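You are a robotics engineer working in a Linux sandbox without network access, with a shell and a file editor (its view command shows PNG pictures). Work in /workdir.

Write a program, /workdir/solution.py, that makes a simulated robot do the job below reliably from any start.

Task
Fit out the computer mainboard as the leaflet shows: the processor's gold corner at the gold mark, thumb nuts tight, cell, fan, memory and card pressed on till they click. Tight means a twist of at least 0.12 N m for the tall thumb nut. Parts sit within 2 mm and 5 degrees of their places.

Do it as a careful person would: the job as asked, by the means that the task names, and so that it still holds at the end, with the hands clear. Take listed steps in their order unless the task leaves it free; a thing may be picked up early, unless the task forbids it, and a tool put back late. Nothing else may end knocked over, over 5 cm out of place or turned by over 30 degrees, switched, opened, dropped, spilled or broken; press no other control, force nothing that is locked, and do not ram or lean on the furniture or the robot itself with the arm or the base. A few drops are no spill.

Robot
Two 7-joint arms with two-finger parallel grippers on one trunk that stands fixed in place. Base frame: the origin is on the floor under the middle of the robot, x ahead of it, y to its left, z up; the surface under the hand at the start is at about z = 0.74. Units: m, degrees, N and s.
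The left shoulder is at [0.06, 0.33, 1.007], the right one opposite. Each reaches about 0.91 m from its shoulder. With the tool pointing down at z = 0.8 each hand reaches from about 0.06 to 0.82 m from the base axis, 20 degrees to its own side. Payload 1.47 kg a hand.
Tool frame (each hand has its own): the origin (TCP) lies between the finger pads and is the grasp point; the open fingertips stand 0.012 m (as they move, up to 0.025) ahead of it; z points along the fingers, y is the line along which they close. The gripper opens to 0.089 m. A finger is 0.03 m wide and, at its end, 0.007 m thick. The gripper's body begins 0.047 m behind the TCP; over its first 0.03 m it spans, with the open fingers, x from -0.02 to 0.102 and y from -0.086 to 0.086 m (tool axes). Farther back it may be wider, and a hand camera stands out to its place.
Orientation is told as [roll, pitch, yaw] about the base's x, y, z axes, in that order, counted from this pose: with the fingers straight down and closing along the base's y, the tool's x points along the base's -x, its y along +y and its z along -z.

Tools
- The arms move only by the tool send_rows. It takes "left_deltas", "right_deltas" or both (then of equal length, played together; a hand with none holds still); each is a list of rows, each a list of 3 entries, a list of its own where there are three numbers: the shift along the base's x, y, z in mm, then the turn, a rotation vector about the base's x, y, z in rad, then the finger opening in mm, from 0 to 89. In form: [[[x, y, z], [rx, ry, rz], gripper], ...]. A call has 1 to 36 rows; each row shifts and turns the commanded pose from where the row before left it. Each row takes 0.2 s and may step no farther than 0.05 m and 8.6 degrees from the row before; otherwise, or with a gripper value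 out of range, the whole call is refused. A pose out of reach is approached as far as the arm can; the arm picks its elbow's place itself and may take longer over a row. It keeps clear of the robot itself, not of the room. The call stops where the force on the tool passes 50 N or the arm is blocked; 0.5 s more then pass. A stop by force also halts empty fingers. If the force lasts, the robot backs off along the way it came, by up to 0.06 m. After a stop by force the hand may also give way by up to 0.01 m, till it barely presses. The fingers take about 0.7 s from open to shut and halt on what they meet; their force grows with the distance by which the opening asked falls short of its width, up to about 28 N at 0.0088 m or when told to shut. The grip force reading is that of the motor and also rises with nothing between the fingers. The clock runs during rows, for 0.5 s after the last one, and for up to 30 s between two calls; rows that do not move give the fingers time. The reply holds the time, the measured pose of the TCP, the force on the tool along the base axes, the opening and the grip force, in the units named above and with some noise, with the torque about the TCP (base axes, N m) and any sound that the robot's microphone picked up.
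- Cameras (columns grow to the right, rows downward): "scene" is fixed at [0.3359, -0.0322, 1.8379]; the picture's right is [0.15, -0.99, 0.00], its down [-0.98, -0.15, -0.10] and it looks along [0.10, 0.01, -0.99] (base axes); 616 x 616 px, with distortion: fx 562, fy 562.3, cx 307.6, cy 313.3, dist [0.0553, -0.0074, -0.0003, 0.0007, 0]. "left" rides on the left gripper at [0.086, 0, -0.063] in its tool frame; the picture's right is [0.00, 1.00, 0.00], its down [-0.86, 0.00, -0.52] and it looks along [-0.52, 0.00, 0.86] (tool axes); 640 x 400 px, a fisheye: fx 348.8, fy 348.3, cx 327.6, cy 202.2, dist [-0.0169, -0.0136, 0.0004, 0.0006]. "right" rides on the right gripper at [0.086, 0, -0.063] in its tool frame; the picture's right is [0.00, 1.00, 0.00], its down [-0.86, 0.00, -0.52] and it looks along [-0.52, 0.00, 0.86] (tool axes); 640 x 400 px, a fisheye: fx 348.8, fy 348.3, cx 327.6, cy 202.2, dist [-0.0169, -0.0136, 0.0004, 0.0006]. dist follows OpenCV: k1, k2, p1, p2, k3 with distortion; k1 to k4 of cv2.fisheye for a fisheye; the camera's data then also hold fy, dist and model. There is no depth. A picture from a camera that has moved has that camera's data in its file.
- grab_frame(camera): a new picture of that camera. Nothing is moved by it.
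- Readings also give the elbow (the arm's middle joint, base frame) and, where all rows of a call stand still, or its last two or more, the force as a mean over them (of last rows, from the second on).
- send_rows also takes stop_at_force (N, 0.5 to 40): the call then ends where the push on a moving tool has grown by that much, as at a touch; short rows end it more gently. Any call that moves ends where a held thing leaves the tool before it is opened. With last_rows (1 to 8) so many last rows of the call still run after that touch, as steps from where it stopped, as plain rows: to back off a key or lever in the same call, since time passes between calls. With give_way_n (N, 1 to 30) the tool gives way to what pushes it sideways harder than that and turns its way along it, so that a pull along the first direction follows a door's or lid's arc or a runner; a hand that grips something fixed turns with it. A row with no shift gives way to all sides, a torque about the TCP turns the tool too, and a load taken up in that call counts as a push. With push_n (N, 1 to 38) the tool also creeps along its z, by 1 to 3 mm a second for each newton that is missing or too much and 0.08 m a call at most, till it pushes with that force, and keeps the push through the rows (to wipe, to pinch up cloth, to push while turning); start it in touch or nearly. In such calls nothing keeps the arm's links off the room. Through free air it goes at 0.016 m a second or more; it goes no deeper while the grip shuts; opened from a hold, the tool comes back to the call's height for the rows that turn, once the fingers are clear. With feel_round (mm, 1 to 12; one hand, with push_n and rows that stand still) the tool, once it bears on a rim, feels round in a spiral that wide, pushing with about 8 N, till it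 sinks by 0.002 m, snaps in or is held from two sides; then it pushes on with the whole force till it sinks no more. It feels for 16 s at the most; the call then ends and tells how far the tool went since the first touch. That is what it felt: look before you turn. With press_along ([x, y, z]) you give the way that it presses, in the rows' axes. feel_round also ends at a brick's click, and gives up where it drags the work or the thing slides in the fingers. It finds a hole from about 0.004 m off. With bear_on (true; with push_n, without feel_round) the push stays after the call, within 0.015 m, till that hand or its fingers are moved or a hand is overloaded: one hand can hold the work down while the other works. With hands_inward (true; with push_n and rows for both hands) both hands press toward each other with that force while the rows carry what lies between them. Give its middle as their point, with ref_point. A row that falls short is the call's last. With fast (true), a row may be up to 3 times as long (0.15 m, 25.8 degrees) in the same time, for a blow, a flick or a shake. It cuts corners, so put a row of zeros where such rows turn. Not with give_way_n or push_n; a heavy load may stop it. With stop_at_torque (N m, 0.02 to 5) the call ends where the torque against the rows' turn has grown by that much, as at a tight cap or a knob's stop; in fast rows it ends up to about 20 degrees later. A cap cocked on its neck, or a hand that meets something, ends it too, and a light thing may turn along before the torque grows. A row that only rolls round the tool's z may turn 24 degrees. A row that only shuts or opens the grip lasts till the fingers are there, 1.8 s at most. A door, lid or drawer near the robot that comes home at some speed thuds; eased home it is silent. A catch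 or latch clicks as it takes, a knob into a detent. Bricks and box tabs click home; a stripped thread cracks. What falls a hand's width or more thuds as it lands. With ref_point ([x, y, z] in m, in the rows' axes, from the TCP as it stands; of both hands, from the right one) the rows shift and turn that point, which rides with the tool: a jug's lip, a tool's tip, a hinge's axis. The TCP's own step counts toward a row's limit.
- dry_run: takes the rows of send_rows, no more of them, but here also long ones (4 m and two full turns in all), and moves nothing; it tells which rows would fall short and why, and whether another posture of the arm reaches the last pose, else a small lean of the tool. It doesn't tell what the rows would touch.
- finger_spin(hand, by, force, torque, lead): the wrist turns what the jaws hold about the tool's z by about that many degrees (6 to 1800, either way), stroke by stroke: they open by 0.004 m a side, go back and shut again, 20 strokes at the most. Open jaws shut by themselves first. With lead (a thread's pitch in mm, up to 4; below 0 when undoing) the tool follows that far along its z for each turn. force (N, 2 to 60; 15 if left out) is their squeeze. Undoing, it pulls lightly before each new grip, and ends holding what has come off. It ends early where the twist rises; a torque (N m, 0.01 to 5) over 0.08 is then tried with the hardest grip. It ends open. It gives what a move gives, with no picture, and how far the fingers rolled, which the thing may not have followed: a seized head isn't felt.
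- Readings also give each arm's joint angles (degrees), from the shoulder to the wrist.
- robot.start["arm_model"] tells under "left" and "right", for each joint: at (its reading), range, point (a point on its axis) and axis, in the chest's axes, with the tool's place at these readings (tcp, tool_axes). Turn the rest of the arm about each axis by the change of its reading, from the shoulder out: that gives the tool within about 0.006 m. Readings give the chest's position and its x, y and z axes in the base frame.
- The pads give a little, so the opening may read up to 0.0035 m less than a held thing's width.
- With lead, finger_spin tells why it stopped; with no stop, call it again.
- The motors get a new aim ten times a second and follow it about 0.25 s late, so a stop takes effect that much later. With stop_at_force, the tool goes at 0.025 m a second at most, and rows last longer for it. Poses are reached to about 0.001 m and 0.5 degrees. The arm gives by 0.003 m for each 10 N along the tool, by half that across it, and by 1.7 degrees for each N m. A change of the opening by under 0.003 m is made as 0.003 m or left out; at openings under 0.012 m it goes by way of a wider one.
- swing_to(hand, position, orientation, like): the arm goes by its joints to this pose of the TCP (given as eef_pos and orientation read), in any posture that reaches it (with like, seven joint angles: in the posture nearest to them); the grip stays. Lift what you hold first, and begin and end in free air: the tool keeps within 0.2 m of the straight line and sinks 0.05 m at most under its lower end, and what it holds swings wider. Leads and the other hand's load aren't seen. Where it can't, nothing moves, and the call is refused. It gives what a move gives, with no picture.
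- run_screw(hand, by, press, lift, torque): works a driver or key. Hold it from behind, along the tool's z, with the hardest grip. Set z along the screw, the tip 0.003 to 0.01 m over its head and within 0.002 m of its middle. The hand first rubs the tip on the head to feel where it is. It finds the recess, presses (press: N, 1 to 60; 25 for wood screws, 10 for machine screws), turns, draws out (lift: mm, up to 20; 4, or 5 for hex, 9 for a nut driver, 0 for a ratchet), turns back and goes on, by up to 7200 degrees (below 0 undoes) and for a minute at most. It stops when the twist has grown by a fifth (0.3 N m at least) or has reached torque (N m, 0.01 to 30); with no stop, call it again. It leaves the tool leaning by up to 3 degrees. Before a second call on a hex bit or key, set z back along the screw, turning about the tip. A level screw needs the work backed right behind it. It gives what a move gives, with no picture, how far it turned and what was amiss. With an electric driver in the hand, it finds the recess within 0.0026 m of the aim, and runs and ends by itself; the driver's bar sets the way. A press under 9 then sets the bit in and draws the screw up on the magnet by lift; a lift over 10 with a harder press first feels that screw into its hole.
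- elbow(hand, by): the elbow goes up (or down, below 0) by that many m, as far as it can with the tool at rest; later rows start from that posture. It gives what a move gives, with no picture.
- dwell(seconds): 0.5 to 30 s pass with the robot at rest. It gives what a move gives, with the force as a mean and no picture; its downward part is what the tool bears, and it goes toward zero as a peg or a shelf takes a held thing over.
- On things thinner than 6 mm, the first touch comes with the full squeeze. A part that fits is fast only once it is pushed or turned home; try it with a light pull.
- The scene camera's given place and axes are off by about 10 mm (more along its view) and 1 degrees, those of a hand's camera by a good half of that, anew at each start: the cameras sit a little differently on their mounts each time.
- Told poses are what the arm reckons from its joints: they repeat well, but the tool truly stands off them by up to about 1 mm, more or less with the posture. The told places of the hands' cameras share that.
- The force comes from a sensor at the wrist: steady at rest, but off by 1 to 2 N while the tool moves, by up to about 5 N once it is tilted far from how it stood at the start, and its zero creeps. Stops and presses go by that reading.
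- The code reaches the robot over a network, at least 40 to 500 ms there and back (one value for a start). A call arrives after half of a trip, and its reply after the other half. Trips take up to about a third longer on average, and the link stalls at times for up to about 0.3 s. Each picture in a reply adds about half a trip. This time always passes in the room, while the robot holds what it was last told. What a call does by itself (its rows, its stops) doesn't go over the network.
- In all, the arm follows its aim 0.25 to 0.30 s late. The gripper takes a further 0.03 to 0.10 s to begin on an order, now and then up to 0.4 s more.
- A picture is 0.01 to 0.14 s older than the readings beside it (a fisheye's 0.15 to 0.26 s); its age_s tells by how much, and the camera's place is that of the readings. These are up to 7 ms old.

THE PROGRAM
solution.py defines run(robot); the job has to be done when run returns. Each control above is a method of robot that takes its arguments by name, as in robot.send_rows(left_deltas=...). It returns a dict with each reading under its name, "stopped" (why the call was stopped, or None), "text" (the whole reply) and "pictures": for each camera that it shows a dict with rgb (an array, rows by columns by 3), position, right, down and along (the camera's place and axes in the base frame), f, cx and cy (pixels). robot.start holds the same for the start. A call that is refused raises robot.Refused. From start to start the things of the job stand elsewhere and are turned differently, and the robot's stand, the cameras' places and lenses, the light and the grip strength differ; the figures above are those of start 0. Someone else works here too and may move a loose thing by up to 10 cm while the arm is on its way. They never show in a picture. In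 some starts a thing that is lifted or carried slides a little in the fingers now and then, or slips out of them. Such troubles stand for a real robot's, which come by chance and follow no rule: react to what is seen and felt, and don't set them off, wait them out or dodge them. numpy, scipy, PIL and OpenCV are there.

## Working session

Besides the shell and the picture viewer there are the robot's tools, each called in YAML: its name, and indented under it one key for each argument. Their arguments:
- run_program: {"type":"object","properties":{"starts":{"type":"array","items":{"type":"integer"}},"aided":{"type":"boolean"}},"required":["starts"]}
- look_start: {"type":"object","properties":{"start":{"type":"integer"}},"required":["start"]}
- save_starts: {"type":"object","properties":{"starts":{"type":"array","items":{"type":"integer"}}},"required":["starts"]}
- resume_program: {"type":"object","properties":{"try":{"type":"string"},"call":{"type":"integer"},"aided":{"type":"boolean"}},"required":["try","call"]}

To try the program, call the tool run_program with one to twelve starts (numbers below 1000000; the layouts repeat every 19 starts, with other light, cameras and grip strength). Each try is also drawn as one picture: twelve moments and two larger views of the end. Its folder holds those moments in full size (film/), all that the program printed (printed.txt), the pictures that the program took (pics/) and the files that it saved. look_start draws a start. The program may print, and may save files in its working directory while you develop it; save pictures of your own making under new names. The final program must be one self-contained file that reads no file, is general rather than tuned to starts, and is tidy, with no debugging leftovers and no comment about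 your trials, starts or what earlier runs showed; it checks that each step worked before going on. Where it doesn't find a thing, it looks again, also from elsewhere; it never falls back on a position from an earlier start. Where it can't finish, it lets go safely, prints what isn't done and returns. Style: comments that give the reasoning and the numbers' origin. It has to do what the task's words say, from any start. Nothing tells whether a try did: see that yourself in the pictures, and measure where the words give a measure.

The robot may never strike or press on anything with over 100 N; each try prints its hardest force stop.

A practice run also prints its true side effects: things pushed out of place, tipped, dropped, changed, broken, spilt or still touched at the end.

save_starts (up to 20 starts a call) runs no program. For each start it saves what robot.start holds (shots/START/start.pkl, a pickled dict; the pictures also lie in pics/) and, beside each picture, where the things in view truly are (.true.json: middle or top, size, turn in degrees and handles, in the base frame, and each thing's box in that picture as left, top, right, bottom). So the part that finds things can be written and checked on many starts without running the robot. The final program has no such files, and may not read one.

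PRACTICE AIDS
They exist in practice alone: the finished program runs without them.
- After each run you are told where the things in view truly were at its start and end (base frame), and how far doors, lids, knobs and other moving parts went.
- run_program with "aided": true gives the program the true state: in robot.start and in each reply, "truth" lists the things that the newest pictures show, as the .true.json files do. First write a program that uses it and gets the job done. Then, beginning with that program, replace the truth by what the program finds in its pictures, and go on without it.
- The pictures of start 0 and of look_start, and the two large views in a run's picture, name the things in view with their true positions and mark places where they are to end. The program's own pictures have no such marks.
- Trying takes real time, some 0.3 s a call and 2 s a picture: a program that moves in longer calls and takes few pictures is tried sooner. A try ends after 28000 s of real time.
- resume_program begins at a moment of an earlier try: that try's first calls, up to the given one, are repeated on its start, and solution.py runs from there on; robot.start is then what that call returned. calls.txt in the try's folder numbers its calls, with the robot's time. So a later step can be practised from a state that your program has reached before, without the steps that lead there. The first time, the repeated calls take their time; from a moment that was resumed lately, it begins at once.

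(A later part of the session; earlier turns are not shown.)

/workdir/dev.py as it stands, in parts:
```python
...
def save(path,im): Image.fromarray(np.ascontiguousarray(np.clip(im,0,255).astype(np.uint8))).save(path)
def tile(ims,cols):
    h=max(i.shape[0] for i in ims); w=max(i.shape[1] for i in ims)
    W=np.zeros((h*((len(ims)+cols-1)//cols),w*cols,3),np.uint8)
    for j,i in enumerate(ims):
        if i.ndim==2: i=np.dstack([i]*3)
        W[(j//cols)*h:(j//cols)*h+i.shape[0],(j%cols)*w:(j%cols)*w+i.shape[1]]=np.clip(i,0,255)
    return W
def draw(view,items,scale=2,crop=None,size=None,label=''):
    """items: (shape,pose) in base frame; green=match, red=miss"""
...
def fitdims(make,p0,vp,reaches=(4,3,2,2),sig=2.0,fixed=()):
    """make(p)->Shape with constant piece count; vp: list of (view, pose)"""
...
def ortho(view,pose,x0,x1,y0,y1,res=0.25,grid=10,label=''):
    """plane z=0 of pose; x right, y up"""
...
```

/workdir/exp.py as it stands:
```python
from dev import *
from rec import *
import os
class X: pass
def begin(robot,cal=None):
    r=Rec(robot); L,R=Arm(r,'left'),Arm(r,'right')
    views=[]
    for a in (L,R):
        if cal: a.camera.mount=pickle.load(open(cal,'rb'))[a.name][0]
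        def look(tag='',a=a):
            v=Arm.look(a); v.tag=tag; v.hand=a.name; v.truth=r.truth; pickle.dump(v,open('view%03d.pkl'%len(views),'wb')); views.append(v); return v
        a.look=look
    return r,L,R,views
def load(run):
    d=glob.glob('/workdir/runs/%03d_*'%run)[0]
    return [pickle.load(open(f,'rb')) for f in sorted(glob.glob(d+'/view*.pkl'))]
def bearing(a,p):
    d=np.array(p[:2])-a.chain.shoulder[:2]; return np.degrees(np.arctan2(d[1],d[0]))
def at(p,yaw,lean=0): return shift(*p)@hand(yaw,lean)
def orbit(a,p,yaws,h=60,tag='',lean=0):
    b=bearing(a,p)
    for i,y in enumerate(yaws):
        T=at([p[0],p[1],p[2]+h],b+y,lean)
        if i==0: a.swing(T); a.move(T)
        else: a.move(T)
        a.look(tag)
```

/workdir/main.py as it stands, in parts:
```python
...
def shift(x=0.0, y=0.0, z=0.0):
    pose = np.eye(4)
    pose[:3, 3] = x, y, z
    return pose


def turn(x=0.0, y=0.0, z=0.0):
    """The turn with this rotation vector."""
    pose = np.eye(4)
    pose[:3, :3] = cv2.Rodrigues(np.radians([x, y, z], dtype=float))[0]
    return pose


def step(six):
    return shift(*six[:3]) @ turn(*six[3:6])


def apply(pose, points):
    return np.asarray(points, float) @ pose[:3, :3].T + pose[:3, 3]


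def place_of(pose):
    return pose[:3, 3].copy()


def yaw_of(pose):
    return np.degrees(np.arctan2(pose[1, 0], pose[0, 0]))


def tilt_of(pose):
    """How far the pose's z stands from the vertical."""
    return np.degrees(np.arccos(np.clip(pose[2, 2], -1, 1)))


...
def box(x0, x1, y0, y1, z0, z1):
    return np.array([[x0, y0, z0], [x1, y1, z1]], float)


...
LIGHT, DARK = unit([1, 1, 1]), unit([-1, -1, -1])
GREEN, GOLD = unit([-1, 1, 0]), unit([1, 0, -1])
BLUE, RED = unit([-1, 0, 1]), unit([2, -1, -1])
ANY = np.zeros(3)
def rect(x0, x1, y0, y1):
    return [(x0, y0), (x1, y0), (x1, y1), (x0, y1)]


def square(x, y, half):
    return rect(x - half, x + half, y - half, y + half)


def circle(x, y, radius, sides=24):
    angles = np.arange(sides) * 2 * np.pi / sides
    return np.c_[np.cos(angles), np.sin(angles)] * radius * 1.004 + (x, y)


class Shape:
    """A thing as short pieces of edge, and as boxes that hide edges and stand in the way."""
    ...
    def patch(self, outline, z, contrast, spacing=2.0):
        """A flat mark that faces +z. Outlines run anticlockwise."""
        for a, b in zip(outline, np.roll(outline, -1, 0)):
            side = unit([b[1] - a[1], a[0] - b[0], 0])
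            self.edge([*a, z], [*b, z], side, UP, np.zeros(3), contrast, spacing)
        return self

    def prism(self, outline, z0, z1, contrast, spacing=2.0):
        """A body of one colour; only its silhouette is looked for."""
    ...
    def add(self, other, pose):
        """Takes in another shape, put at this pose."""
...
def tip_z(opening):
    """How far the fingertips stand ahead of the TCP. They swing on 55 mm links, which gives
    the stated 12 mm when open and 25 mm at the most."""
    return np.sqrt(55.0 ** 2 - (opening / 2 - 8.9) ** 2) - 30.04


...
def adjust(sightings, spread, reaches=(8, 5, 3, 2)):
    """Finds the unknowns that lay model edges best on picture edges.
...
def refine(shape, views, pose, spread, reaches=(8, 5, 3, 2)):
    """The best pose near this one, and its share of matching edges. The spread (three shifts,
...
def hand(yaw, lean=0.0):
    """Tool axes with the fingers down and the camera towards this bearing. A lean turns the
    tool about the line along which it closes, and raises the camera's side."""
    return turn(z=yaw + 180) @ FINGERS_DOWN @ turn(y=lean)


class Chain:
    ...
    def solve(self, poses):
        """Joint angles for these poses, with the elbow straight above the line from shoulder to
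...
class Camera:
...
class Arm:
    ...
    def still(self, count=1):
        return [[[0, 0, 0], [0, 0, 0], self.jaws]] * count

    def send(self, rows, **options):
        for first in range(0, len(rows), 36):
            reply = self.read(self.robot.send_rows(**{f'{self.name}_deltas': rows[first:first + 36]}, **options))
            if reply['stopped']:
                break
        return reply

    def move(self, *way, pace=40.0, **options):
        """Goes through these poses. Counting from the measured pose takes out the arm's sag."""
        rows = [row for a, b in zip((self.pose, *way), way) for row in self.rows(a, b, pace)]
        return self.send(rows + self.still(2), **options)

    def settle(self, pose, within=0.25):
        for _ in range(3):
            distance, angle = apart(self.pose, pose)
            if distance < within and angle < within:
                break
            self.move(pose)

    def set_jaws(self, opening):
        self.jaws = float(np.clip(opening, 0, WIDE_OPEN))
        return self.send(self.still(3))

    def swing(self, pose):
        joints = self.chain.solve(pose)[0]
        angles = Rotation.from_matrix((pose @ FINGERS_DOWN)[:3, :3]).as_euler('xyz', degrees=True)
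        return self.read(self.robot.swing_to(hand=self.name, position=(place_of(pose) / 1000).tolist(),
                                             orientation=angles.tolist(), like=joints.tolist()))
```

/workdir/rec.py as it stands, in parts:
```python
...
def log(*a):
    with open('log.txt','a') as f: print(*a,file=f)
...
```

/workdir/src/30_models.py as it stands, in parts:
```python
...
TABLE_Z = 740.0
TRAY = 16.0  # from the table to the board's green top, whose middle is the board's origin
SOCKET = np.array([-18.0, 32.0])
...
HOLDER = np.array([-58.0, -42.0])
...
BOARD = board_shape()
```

View /workdir/v/a.png

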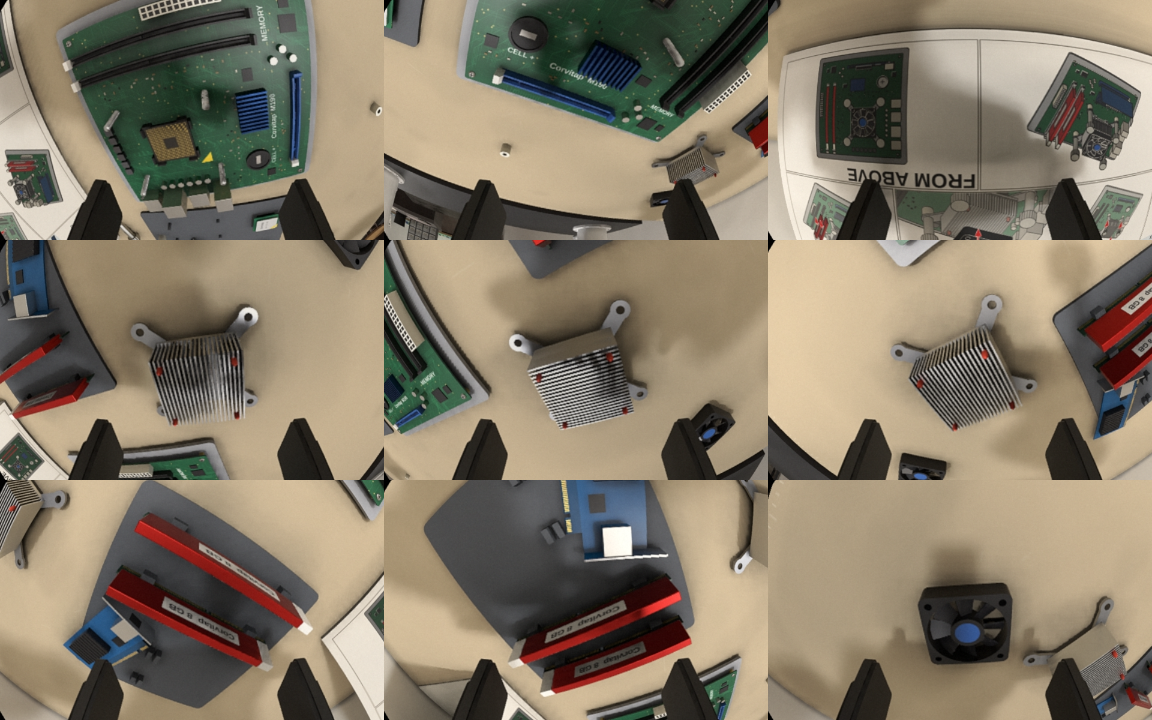

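```bash
cd /workdir && cat > t7.py <<'E'
from exp import *
V=load(6); cal=pickle.load(open('cal6.pkl','rb')); cams={}
for n in cal: cams[n]=Camera(); cams[n].mount=cal[n][0]
for v in V: v.camera=cams[v.hand]
def tag(t): return [v for v in V if v.tag==t]
if __name__=='__main__':
    st=shift(684,-231,744.4)@turn(z=-83)
    side=st@turn(z=90)@turn(x=90)
    ims=[ortho(v,side@shift(z=s),-75,75,-8,42,0.17,5) for v,s in zip(tag('stick'),(3.5,3.5,-3.5,-3.5))]
    ims+=[ortho(v,st@shift(z=34)@turn(z=90),-75,75,-15,15,0.17,5) for v in tag('stick')]
    save('v/a.png',tile(ims,2))
    ims=[ortho(v,shift(560,205,755.4)@turn(z=-90),-25,25,-25,25,0.125,5) for v in tag('cpu')]+[ortho(v,shift(560,290,754.6),-25,25,-25,25,0.125,5) for v in tag('cell')]+[ortho(v,shift(423,43,752.4),-25,25,-25,25,0.125,5) for v in tag('spacer')]
    save('v/b.png',tile(ims,3))
E
python t7.py
```

```text
(no output)
```

View /workdir/v/a.png

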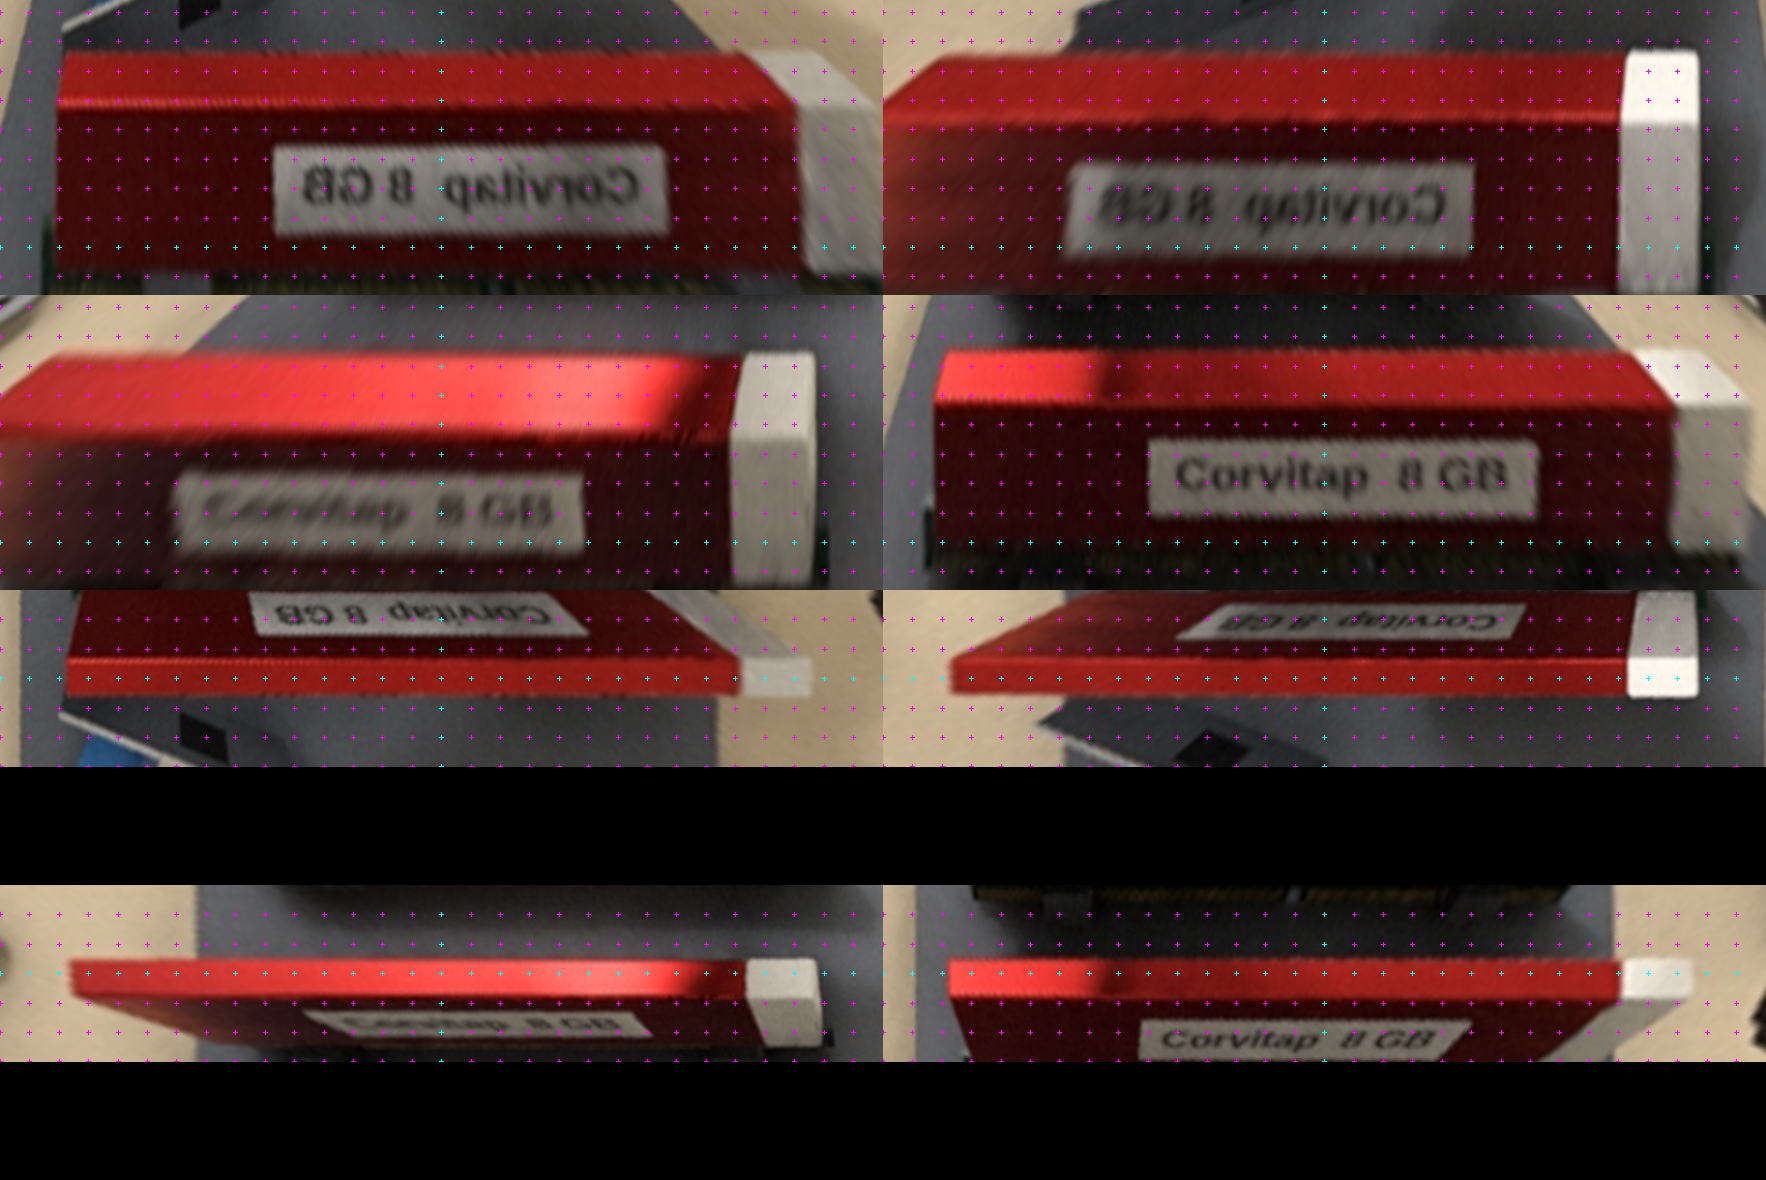

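View /workdir/v/b.png

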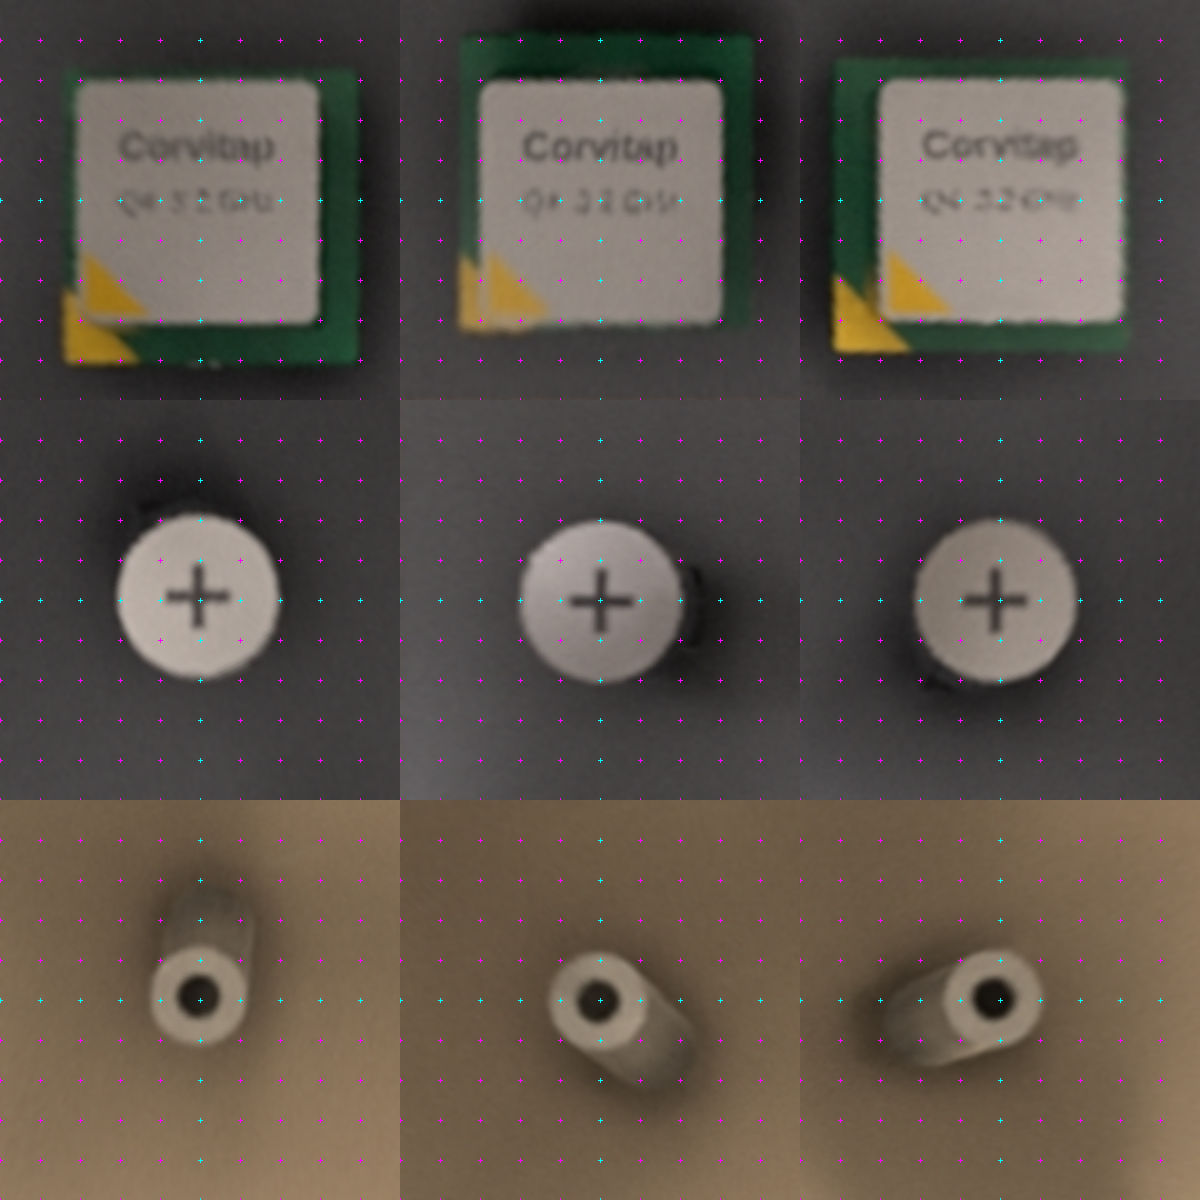

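```bash
cd /workdir && cat > t8.py <<'E'
from t7 import *
S=Shape
def rc(x,y,w,h): return rect(x-w/2,x+w/2,y-h/2,y+h/2)
def rsq(h,r): # rounded square
    return [p for k in range(4) for p in apply(turn(z=90*k),[(h,h-r,0),(h-.29*r,h-.29*r,0),(h-r,h,0)])[:,:2]]
def fit(name,make,p,views,pose,spread,fixed=(),each=True,its=3):
    p=np.array(p,float)
    for it in range(its):
        pose,s=refine(make(p),views,pose,spread,(8,5,3,2) if it==0 else (3,2))
        ps=[refine(make(p),[v],pose,[.2,.2,.2,.01,.01,.05],(2,2))[0] if each else pose for v in views]
        p,m,n=fitdims(make,p,list(zip(views,ps)),(4,3,2) if it==0 else (2,2),fixed=fixed)
    print(name,p,'res %.2f'%m,n,'share %.2f'%s,place_of(pose),'yaw %.1f tilt %.1f'%(yaw_of(pose),tilt_of(pose)))
    return [draw(v,[(make(p),q)],crop=10,size=400) for v,q in list(zip(views,ps))[:4]]+[np.zeros((400,400,3))]*(4-len(views))
flat=[3,3,0,0,0,5]; ims=[]
def cpu(p):
    return S(box(-15,15,-15,15,0,p[3])).prism(square(0,0,p[0]),0,p[1],ANY).patch(rsq(p[2],1.5),p[3],LIGHT).patch([(p[4],p[4]),(p[5],p[4]),(p[4],p[5])],p[3],GOLD,1.5).patch([(p[6],p[6]),(p[7],p[6]),(p[6],p[7])],p[1],GOLD,1.5)
ims+=fit('cpu',cpu,[18.75,1.3,15,4,-14,-6,-18.5,-9],tag('cpu'),shift(560,205,751.4)@turn(z=-90),flat)
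def cell(p): return S().patch(circle(0,0,p[0]),p[1],LIGHT).patch(rc(0,0,p[2],p[3]),p[1],DARK,1.5).patch(rc(0,0,p[3],p[2]),p[1],DARK,1.5)
fit('cell',cell,[10,3.2,8,1.3],tag('cell'),shift(560,290,751.4),flat)
def spacer(p): return S().patch(circle(0,0,p[0],16),p[1],LIGHT).patch(circle(0,0,p[2],12),p[1],DARK).prism(circle(0,0,p[0],16),p[3],p[1],ANY)
fit('spacer',spacer,[6,12,2.7,0],tag('spacer'),shift(423,43,740.4),flat)
def sink(p):
    s=S(box(-28,28,-28,28,0,33)).prism(rc(0,0,p[0],p[1]),p[2],p[3],ANY,4)
    for k in range(4):
        a=S().patch(circle(p[4],p[4],p[5],12),p[6],DARK).prism(circle(p[4],p[4],p[7],16),p[8],p[6],BLUE).prism(circle(p[9],p[9],p[10],8),p[3],p[11],RED,1.2)
        s.add(a,turn(z=90*k))
    return s
ims+=fit('sink',sink,[56,56,5,33,37.5,3,7,7,5,22,1.8,39],tag('sink')[:3],shift(524,-182,740.6)@turn(z=176),flat)
def fan(p):
    s=S().prism(rsq(p[0],4),p[1],p[2],DARK,3).patch(circle(0,0,p[3]),p[4],BLUE)
    for k in range(4): s.add(S().patch(circle(p[5],p[5],p[6],8),p[2],DARK),turn(z=90*k))
    return s
ims+=fit('fan',fan,[28,0,15,8,15,22,2.2],tag('fan'),shift(394,-282,740.6)@turn(z=132),flat)
def stick(p):
    s=S(box(-3,3,-63,63,6,34)).prism(rect(-p[0],p[0],-p[1],p[2]),p[3],p[4],RED,4.1).prism(rect(-p[5],p[5],p[2],p[6]),p[3],p[7],LIGHT,2.2)
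    for k in (1,-1): s.add(S().patch(rect(k*p[8] if k>0 else -p[9],p[9] if k>0 else -p[8],p[10],p[11]),p[0],-RED,3.1),turn(z=90*k)@turn(x=90))
    return s
ims+=fit('stick',stick,[3.2,63.5,51.5,6,34,3.4,63.5,34,-30,35,12,27],tag('stick'),shift(684,-231,744.6)@turn(z=-83),[3,3,0,3,3,3],fixed=(1,))
def card(p):
    # lying frame: x along, y to the gold edge, z up from the back of the pcb
    s=S(box(-48,-32,-8,8,0,14),box(-2,35,-15,15,0,8),box(-49.5,-48.3,-30,22,0,16))
    s.patch([(p[0],p[1]),(p[2],p[1]),(p[2],p[3]),(p[4],p[3]),(p[4],p[5]),(p[0],p[5])],p[6],BLUE,3.1)
    s.prism(rect(*p[7:11]),p[6],p[11],-BLUE,3.1).patch(rect(*p[12:16]),p[16],LIGHT,2.2).patch(rect(*p[17:21]),p[21],LIGHT,3.1).prism(rect(*p[22:26]),p[6],p[26],-BLUE,2.2).patch(rect(*p[27:31]),p[6],GOLD,3.1)
    return s
ims+=fit('card',card,[-48.5,-21.5,49.5,31,-34,22,1.6, -1.5,35,-15,14,8, -48,-31,-8,9,14, -49.8,-48.3,-30.5,22,16, -22.5,-11,5,16,2.5, -20,48.5,27,30.5],tag('card'),shift(636,-314,744.6)@turn(z=-105),[3,3,1,2,2,3],fixed=(2,3,6))
def nut(p): return S(box(-5,5,-5,5,32,45)).prism(circle(0,0,p[0],16),0,p[1],ANY).prism(circle(0,0,p[2]),p[1],p[3],ANY)
for c,d in (((664,257,752),-75+90),((666,306,752),-138+90)):
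  for dd in (0,90,180,270):
    P=shift(*c)@turn(z=d+dd)@turn(y=83)@shift(z=-22.5); q,s=refine(nut([5,32,9,45]),tag('nut'),P,[3,3,2,5,5,5])
    if s>0.5: print(d+dd,s); im=fit('nut',nut,[5,32,9,45],tag('nut'),q,[1,1,1,2,2,2])
ims+=im
save('v/a.png',tile(ims,4))
E
python t8.py
```

```text
cpu [ 18.76   0.88  15.15   4.09 -14.    -5.97 -19.02  -8.68] res 0.22 516 share 0.80 [559.86 205.01 751.4 ] yaw -90.1 tilt 0.0
cell [10.17  2.76  8.03  1.62] res 0.14 148 share 0.99 [559.72 290.13 751.4 ] yaw -0.4 tilt 0.0
spacer [ 6.13 11.57  2.69 -0.43] res 0.13 160 share 0.90 [422.54  43.18 740.4 ] yaw 0.5 tilt 0.0
sink [53.92 56.24  5.93 33.26 37.51  2.95  5.78  6.97  5.09 22.09  1.71 37.  ] res 0.18 523 share 0.74 [ 523.55 -182.2   740.6 ] yaw 176.1 tilt 0.0
fan [27.86 -0.53 14.66  8.13 13.71 21.99  2.34] res 0.10 399 share 0.93 [ 393.45 -282.48  740.6 ] yaw 132.2 tilt 0.0
stick [  3.67  63.5   51.67   7.71  32.32   3.78  63.71  32.68 -30.6   30.78  13.39  28.15] res 0.18 439 share 0.64 [ 683.8  -231.74  744.6 ] yaw -83.0 tilt 1.1
card [-45.47 -21.42  49.5   31.   -34.7   20.99   1.6   -2.24  33.63 -17.17  10.71   9.31 -48.34 -30.52  -8.2    8.91  13.9  -49.86 -48.36 -31.14  20.98  16.19 -22.33 -10.72
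   5.    14.63   3.21 -19.99  48.18  27.05  29.87] res 0.14 889 share 0.79 [ 635.87 -314.11  744.57] yaw -105.2 tilt 0.6
105 0.5557515696691505
nut [ 4.87 32.95  8.88 45.03] res 0.28 186 share 0.69 [669.75 234.83 749.25] yaw 108.5 tilt 83.6
42 0.5837141924837018
nut [ 4.83 32.85  8.78 45.03] res 0.32 215 share 0.73 [648.97 291.2  749.36] yaw 48.2 tilt 83.6
```

View /workdir/v/a.png

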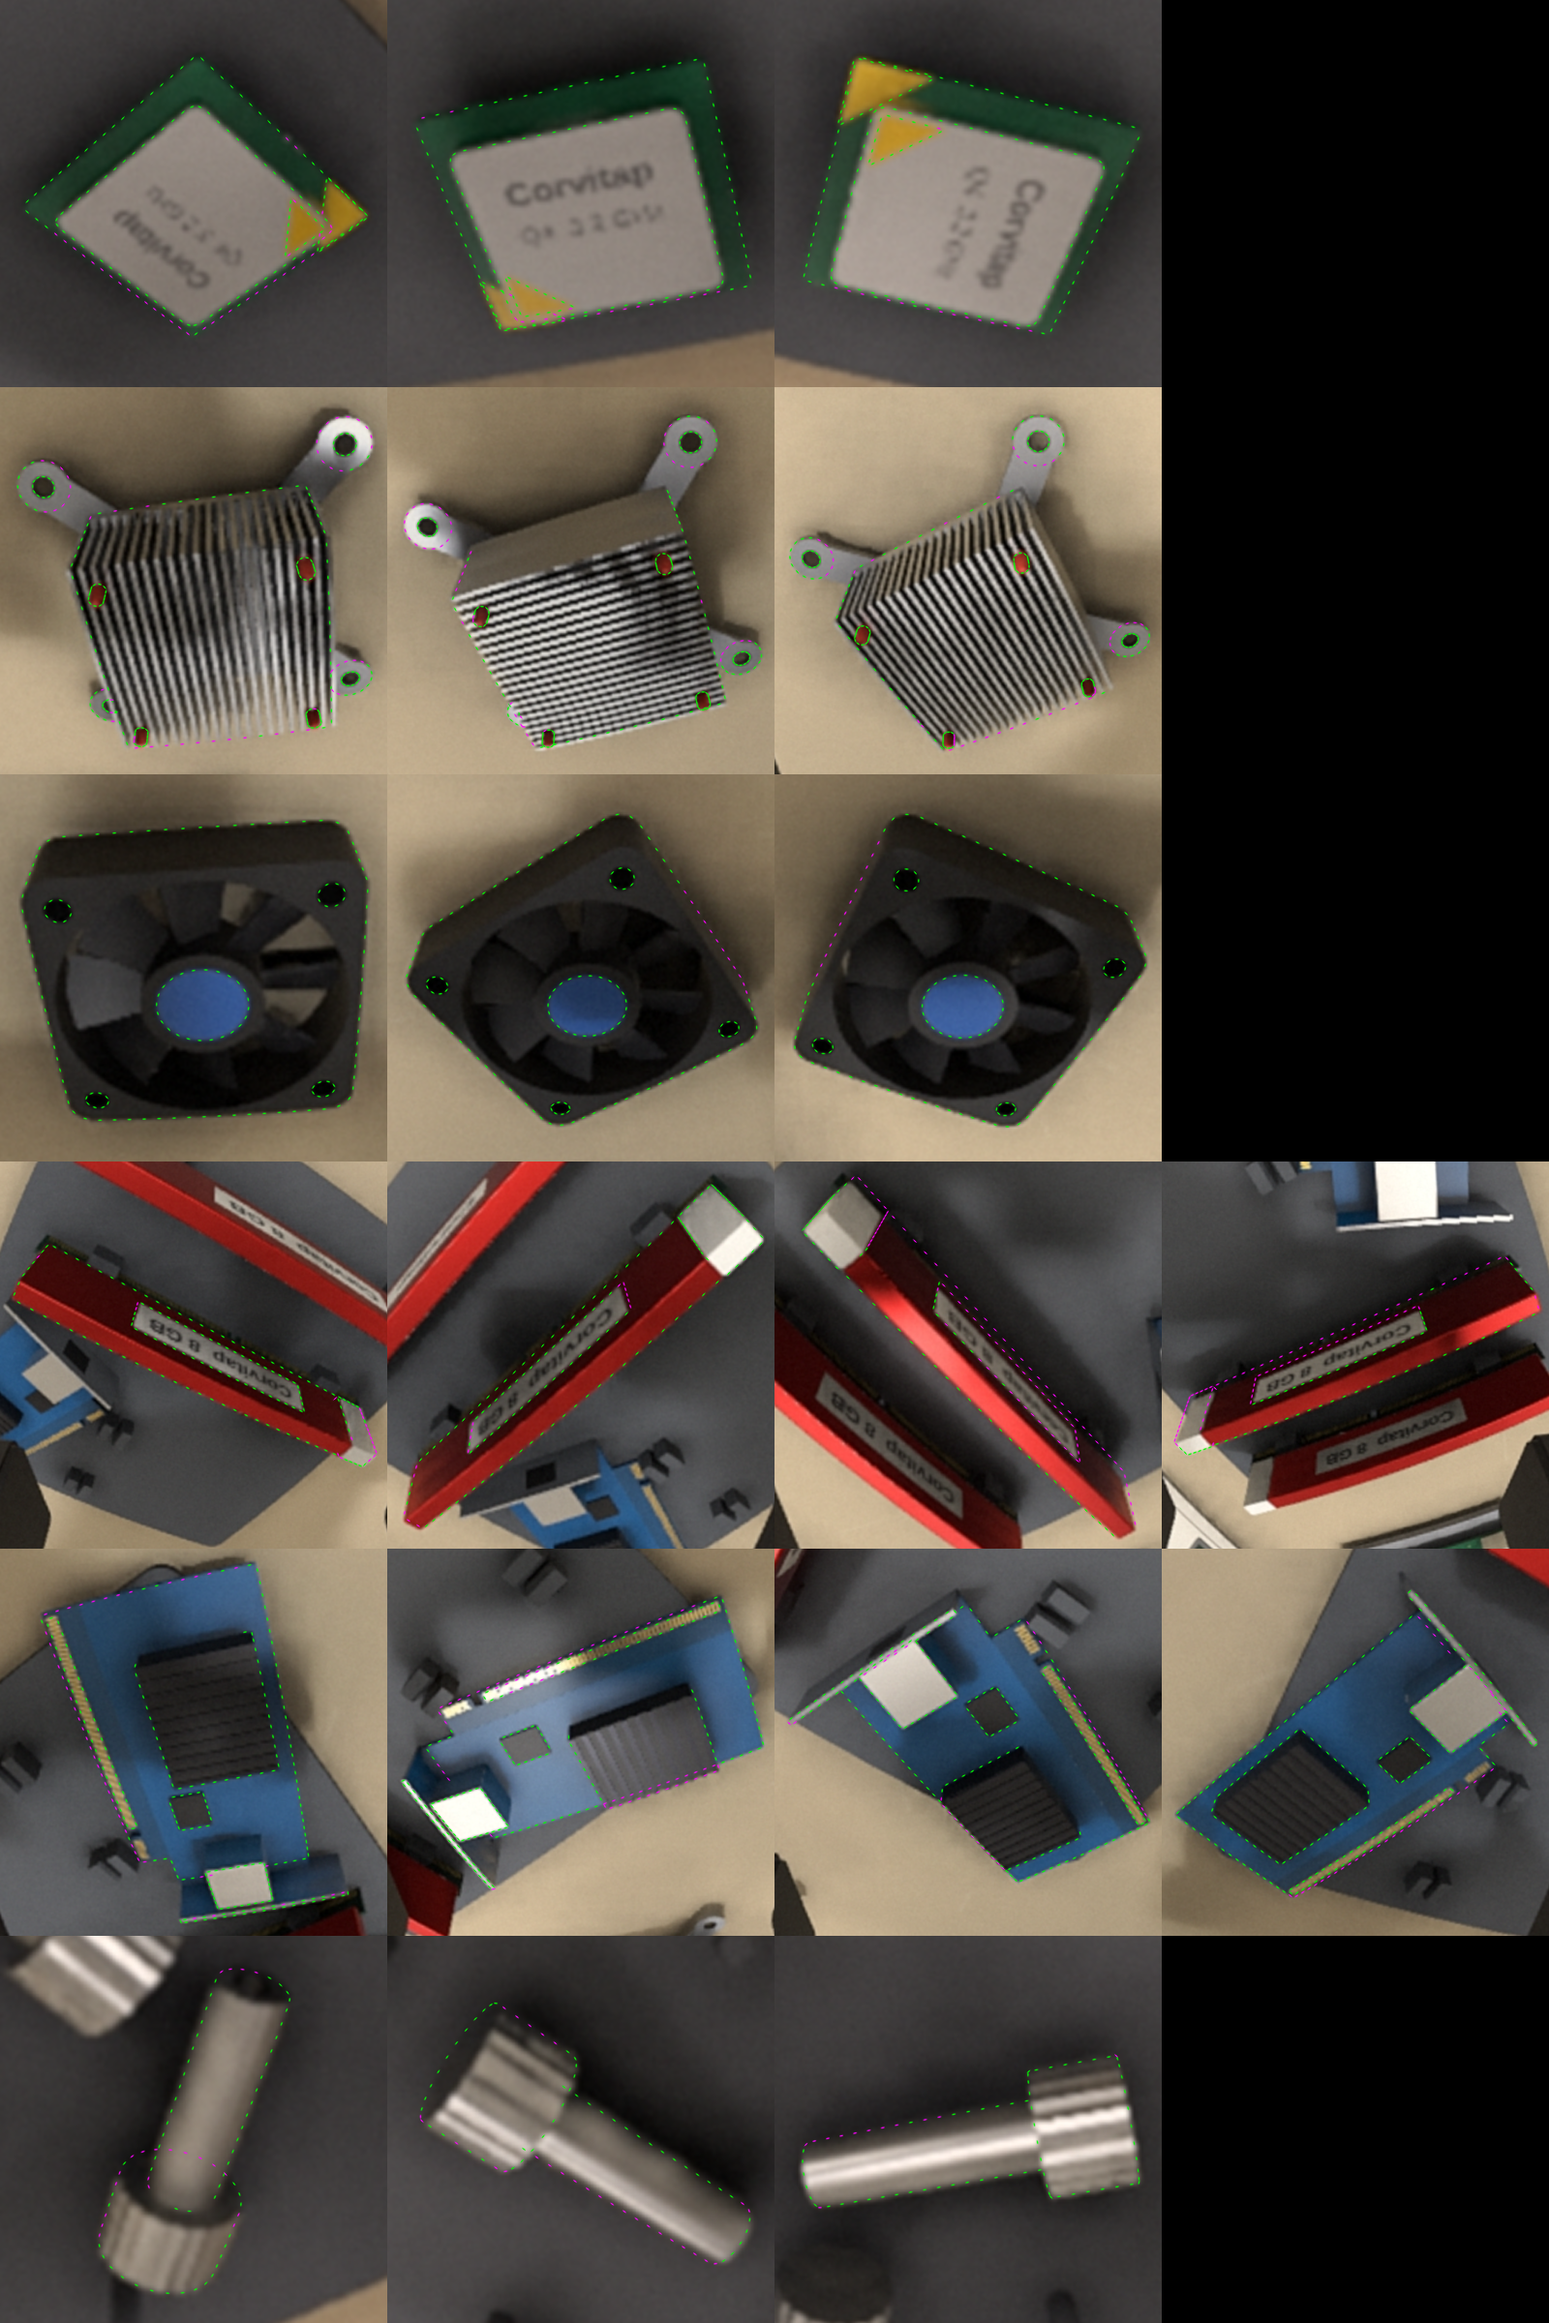

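```bash
cd /workdir && cat >> src/30_models.py <<'E'


# Each part has its origin in the middle of its foot, and the board's axes when it is fitted.


def processor_shape():
    shape = Shape(box(-18.75, 18.75, -18.75, 18.75, 0, 1.3), box(-15, 15, -15, 15, 0, 4.4))
    shape.prism(square(0, 0, 18.75), 0, 1.3, GREEN).patch(square(0, 0, 15.1), 4.4, LIGHT)
    shape.patch([(-14, -14), (-6, -14), (-14, -6)], 4.4, GOLD, 1)
    return shape.patch([(-18.8, -18.8), (-9, -18.8), (-18.8, -9)], 1.3, GOLD, 1.5)


def cell_shape():
    shape = Shape(box(-10, 10, -7, 7, 0, 3.2), box(-7, 7, -10, 10, 0, 3.2)).patch(circle(0, 0, 10.1), 3.2, ANY)
    return shape


def spacer_shape():
    shape = Shape(box(-6, 6, -4, 4, 0, 12), box(-4, 4, -6, 6, 0, 12))
    return shape.patch(circle(0, 0, 6.05, 16), 12, ANY).patch(circle(0, 0, 2.7, 16), 12, DARK).prism(circle(0, 0, 6, 16), 0, 12, ANY, 3)


def sink_shape():
    shape = Shape(box(-27, 27, -28, 28, 0, 33.6)).prism(rect(-27, 27, -28, 28), 6.3, 33.6, ANY, 4)
    corner = Shape(box(31, 44, 31, 44, 4.6, 6.3), box(26, 35, 26, 35, 4.6, 6.3), box(20.3, 23.7, 20.3, 23.7, 33, 39))
    corner.patch(circle(37.5, 37.5, 2.95, 12), 6.3, ANY).patch(circle(37.5, 37.5, 7, 16), 6.3, ANY)
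    corner.prism(circle(22, 22, 1.7, 8), 33.6, 37.5, RED, 1.2)
    for quarter in range(4):
        shape.add(corner, turn(z=90 * quarter))
    return shape


def fan_shape():
    outline = [p[:2] for k in range(4) for p in apply(turn(z=90 * k), [(27.9, 24, 0), (26.7, 26.7, 0), (24, 27.9, 0)])]
    shape = Shape(box(-28, 28, -28, 28, 0, 15)).prism(outline, 0, 15, DARK, 3).patch(circle(0, 0, 8.1), 14.1, BLUE)
    for x, y in square(0, 0, 22):
        shape.patch(circle(x, y, 2.3, 8), 15, DARK)
    return shape


def nut_shape():
    shape = Shape(box(-5, 5, -3.5, 3.5, 0, 33), box(-3.5, 3.5, -5, 5, 0, 33), box(-9, 9, -6, 6, 33, 45), box(-6, 6, -9, 9, 33, 45))
    return shape.prism(circle(0, 0, 4.9, 16), 0, 33, ANY).prism(circle(0, 0, 8.85), 33, 45, ANY)


def stick_shape():
    shape = Shape(box(-3.4, 3.4, -63.5, 63.5, 7.7, 33.5), box(-0.7, 0.7, -66.5, 66.5, 0, 12))
    shape.prism(rect(-3.4, 3.4, -63.5, 51.6), 7.7, 33.3, RED, 4).prism(rect(-3.5, 3.5, 51.6, 63.6), 7.7, 33.5, LIGHT)
    label = Shape().patch(rect(-30.7, 30.7, 13.4, 28.1), 3.4, -RED, 3)
    return shape.add(label, turn(z=90) @ turn(x=90)).add(label, turn(z=-90) @ turn(x=90))


def card_shape():
    """Drawn as it lies on its back, with the gold edge on y = 0, and then stood up."""
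    bodies = box(-9.6, 26.2, -48.2, -20.3, 0, 8.5), box(-55.7, -37.9, -39.2, -22.1, 0, 13.1), box(-57.3, -55.8, -62, -10, -1.3, 15.4)
    flat = Shape(box(-56, 42.1, -52.4, -10, -0.8, 0.8), box(-42.1, 42.1, -10, 0, -0.8, 0.8), *bodies)
    flat.prism([(-56, -52.4), (42.1, -52.4), (42.1, 0), (-42.1, 0), (-42.1, -10), (-56, -10)], -0.8, 0.8, BLUE, 3)
    flat.prism(rect(-9.6, 26.2, -48.2, -20.3), 0.8, 8.5, -BLUE, 3).prism(rect(-29.7, -18.1, -26, -16.4), 0.8, 2.4, -BLUE)
    flat.patch(rect(-55.7, -37.9, -39.2, -22.1), 13.1, LIGHT).patch(rect(-57.3, -55.8, -62, -10), 15.4, LIGHT, 3)
    flat.patch(rect(-27.4, 40.8, -4, -1.1), 0.8, GOLD, 3)
    return Shape().add(flat, turn(x=-90))
E
sed -i 's/^TRAY = 16.0 /TRAY = 16.4 /' src/30_models.py
python - <<'E'
import pickle,sys
sys.path.insert(0,'/workdir')
from dev import *
c=pickle.load(open('cal6.pkl','rb'))
c={n:(shift(z=-0.4)@m,shift(z=0.4)@b) for n,(m,b) in c.items()}
pickle.dump(c,open('cal0.pkl','wb'))
E
cat >> exp.py <<'E'
SH={'processor':processor_shape(),'coin cell':cell_shape(),'nylon spacer':spacer_shape(),'finned heat sink':sink_shape(),'square fan':fan_shape(),'tall thumb nut':nut_shape(),'memory stick':stick_shape(),'network card':card_shape()}
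def ps(p): return '%s yaw %.1f tilt %.1f'%(place_of(p).round(1),yaw_of(p),tilt_of(p))
def travel(a,T,z=900):
    "up, swing, down"
    if a.pose[2,3]<z-15: a.move(shift(z=z-a.pose[2,3])@a.pose)
    a.swing(shift(z=max(0,z-T[2,3]))@T); a.move(T)
def fit(a,shape,pose,spread,tag='',reaches=(14,8,5,3,2)):
    v=a.look(tag); p,s=refine(shape,[v],pose,spread,reaches); log('  fit',tag,ps(p),'share %.2f'%s,'moved',(place_of(p)-place_of(pose)).round(1)); return p,v
def board(a,B,tag='board'): return fit(a,BOARD,B,[5,5,.3,0.02,0.02,3],tag)
def truth(r,name):
    for t in r.truth or []:
        if t['name']==name: log('  truth',{k:t[k] for k in t if k not in('size','box')})
def grasp(p,yaw,width,lean=0,depth=0):
    "fingertips reach depth beyond p"
    return shift(*p)@hand(yaw,lean)@shift(z=depth-tip_z(width))
def inhand(a,shape,H,v,spread=(1.5,.2,.5,.5,2,.5)):
    x,c=adjust([(v,shape,lambda x:inv(v.camera.mount)@shift(*place_of(H))@step(x)@shift(*-place_of(H))@H)],spread,(6,4,3,2))
    log('  in hand',x.round(2),c); return shift(*place_of(H))@step(x)@shift(*-place_of(H))@H
E
cat > solution.py <<'E'
import sys; sys.path.insert(0,'/workdir')
from exp import *
def run(robot):
    r,L,R,V=begin(robot,'/workdir/cal0.pkl')
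    # micro moves
    T=at([600,60,880],-20); L.swing(T)
    for d in ([0,0,0],[0,0,0],[.2,0,0],[.2,0,0],[.2,0,0],[-.2,0,0],[-.2,0,0],[-.2,0,0],[0,0,.2],[0,0,.2],[0,0,-.2],[0,0,-.2],[0,.3,0],[0,-.3,0],[0,0,-10],[0,0,0],[0,0,10],[0,0,-10]):
        L.send([[d,[0,0,0],88]])
    # gripper portraits
    L.swing(at([450,250,1050],0))
    R.set_jaws(40)
    R.swing(shift(450,30,900)@hand(90,60)); R.send(R.still(2))
    G=R.pose; pickle.dump((G,R.opening),open('G.pkl','wb'))
    for p,y,l in (([430,60,1050],90,0),([330,-40,1020],180,0),([560,-20,1030],0,0),([450,130,900],90,-30)):
        T=at(p,y,l); log(L.chain.solve(T))
        try: L.swing(T); L.send(L.still(2)); L.look('grip')
        except Exception as e: log(e)
        L.move(shift(0,60,60)@L.pose)
    R.swing(at([420,-330,950],0))
    B=shift(629,21,756.8)@turn(z=-88.2)
    # processor
    P=shift(560,205,751.4)@turn(z=-90); S=SH['processor']
    L.jaws=42; G=grasp(apply(P,[0,0,2]),0,30); travel(L,shift(z=35)@G)
    P,v=fit(L,S,P,[3,3,.5,.1,.1,3],'cpu'); G=grasp(apply(P,[0,0,2]),yaw_of(P)+90,30)
    L.move(G,stop_at_force=4); L.settle(G,0.4); L.set_jaws(25); H=inv(L.pose)@P; H[1,3]=0
    L.move(shift(z=60)@L.pose); goal=shift(*SOCKET,3.1)
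    L.move(shift(z=60)@B@goal@inv(H)); L.move(shift(z=15)@B@goal@inv(H))
    B,v=board(L,B); H=inhand(L,S,H,v)
    T=B@goal@inv(H); L.move(shift(z=3)@T); L.look('over'); L.move(shift(z=-1.5)@T,pace=.5,stop_at_force=3); log('  cpu at',ps(inv(B)@L.pose@H))
    L.look('set'); L.set_jaws(36); L.move(shift(z=40)@L.pose); B,v=board(L,B); p,s=refine(S,[v],B@goal,[1,1,1,1,1,2]); log('  cpu is',ps(inv(B)@p),s); truth(r,'processor')
    # cell
    P=shift(560,290,751.4); S=SH['coin cell']
    L.jaws=32; G=grasp(apply(P,[0,0,0.5]),0,20); travel(L,shift(z=35)@G)
    P,v=fit(L,S,P,[3,3,.3,0,0,0],'cell'); G=grasp(apply(P,[0,0,0.7]),0,20)
    L.move(G,stop_at_force=4); L.settle(G,0.4); L.set_jaws(15); H=inv(L.pose)@P; H[1,3]=0
    L.move(shift(z=60)@L.pose); goal=shift(*HOLDER,1)@turn(z=90)
    L.move(shift(z=60)@B@goal@inv(H)); L.move(shift(z=15)@B@goal@inv(H))
    B,v=board(L,B); H=inhand(L,S,H,v,(1.5,.2,.5,0,0,0))
    T=B@goal@inv(H); L.move(shift(z=4)@T); L.move(shift(z=-1)@T,pace=.5,stop_at_force=3); log('  cell at',ps(inv(B)@L.pose@H))
    L.look('set'); L.set_jaws(28); L.move(shift(z=30)@L.pose); L.set_jaws(0); B,v=board(L,B); truth(r,'coin cell')
    G=grasp(apply(B,[*HOLDER,4.2]),0,0); L.move(shift(z=5)@G); L.move(shift(z=-8)@G,pace=.5,stop_at_force=15); L.send(L.still(2))
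    L.move(shift(z=40)@L.pose); B,v=board(L,B); truth(r,'coin cell')
E
python -c "import solution"
```

```text
(no output)
```

run_program:
  starts: [0]
  aided: true

```text
start 0: the program ran to its end; ended at 145 s after 84 calls; force stops 0; side effects: none; picture: runs/007_start0/film.png
truly, at the start (base frame, m): computer mainboard middle [0.629, 0.021, 0.761], turned -88.0 degrees; processor middle [0.56, 0.205, 0.753], turned -90.0 degrees; finned heat sink middle [0.524, -0.182, 0.759], turned 176.0 degrees; nylon spacer middle [0.718, 0.228, 0.75], turned -31.0 degrees; nylon spacer middle [0.618, 0.328, 0.75], turned 126.0 degrees; nylon spacer middle [0.388, 0.355, 0.746], turned 30.0 degrees; nylon spacer middle [0.423, 0.043, 0.746], turned 33.0 degrees; coin cell middle [0.56, 0.29, 0.753], turned -90.0 degrees; tall thumb nut middle [0.711, 0.417, 0.747], turned -5.0 degrees; tall thumb nut middle [0.666, 0.306, 0.752], turned -138.0 degrees; tall thumb nut middle [0.664, 0.257, 0.752], turned -75.0 degrees; tall thumb nut middle [0.77, 0.211, 0.747], turned -8.0 degrees; square fan middle [0.394, -0.282, 0.747], turned 132.0 degrees; memory stick middle [0.679, -0.189, 0.761], turned -83.0 degrees; memory stick middle [0.684, -0.231, 0.761], turned -83.0 degrees; network card middle [0.636, -0.314, 0.752], turned -105.0 degrees
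truly, at the end (base frame, m): computer mainboard middle [0.629, 0.021, 0.761], turned -88.0 degrees; processor middle [0.56, 0.203, 0.753], turned -90.0 degrees; finned heat sink middle [0.524, -0.182, 0.759], turned 176.0 degrees; nylon spacer middle [0.718, 0.228, 0.75], turned -31.0 degrees; nylon spacer middle [0.618, 0.328, 0.75], turned 126.0 degrees; nylon spacer middle [0.388, 0.355, 0.746], turned 30.0 degrees; nylon spacer middle [0.423, 0.043, 0.746], turned 33.0 degrees; coin cell middle [0.585, 0.078, 0.76], turned -88.0 degrees; tall thumb nut middle [0.711, 0.417, 0.747], turned -5.0 degrees; tall thumb nut middle [0.664, 0.308, 0.751], turned 157.0 degrees; tall thumb nut middle [0.666, 0.257, 0.751], turned -10.0 degrees; tall thumb nut middle [0.77, 0.211, 0.747], turned -8.0 degrees; square fan middle [0.394, -0.282, 0.747], turned 132.0 degrees; memory stick middle [0.679, -0.189, 0.761], turned -83.0 degrees; memory stick middle [0.684, -0.231, 0.761], turned -83.0 degrees; network card middle [0.636, -0.314, 0.752], turned -105.0 degrees
```

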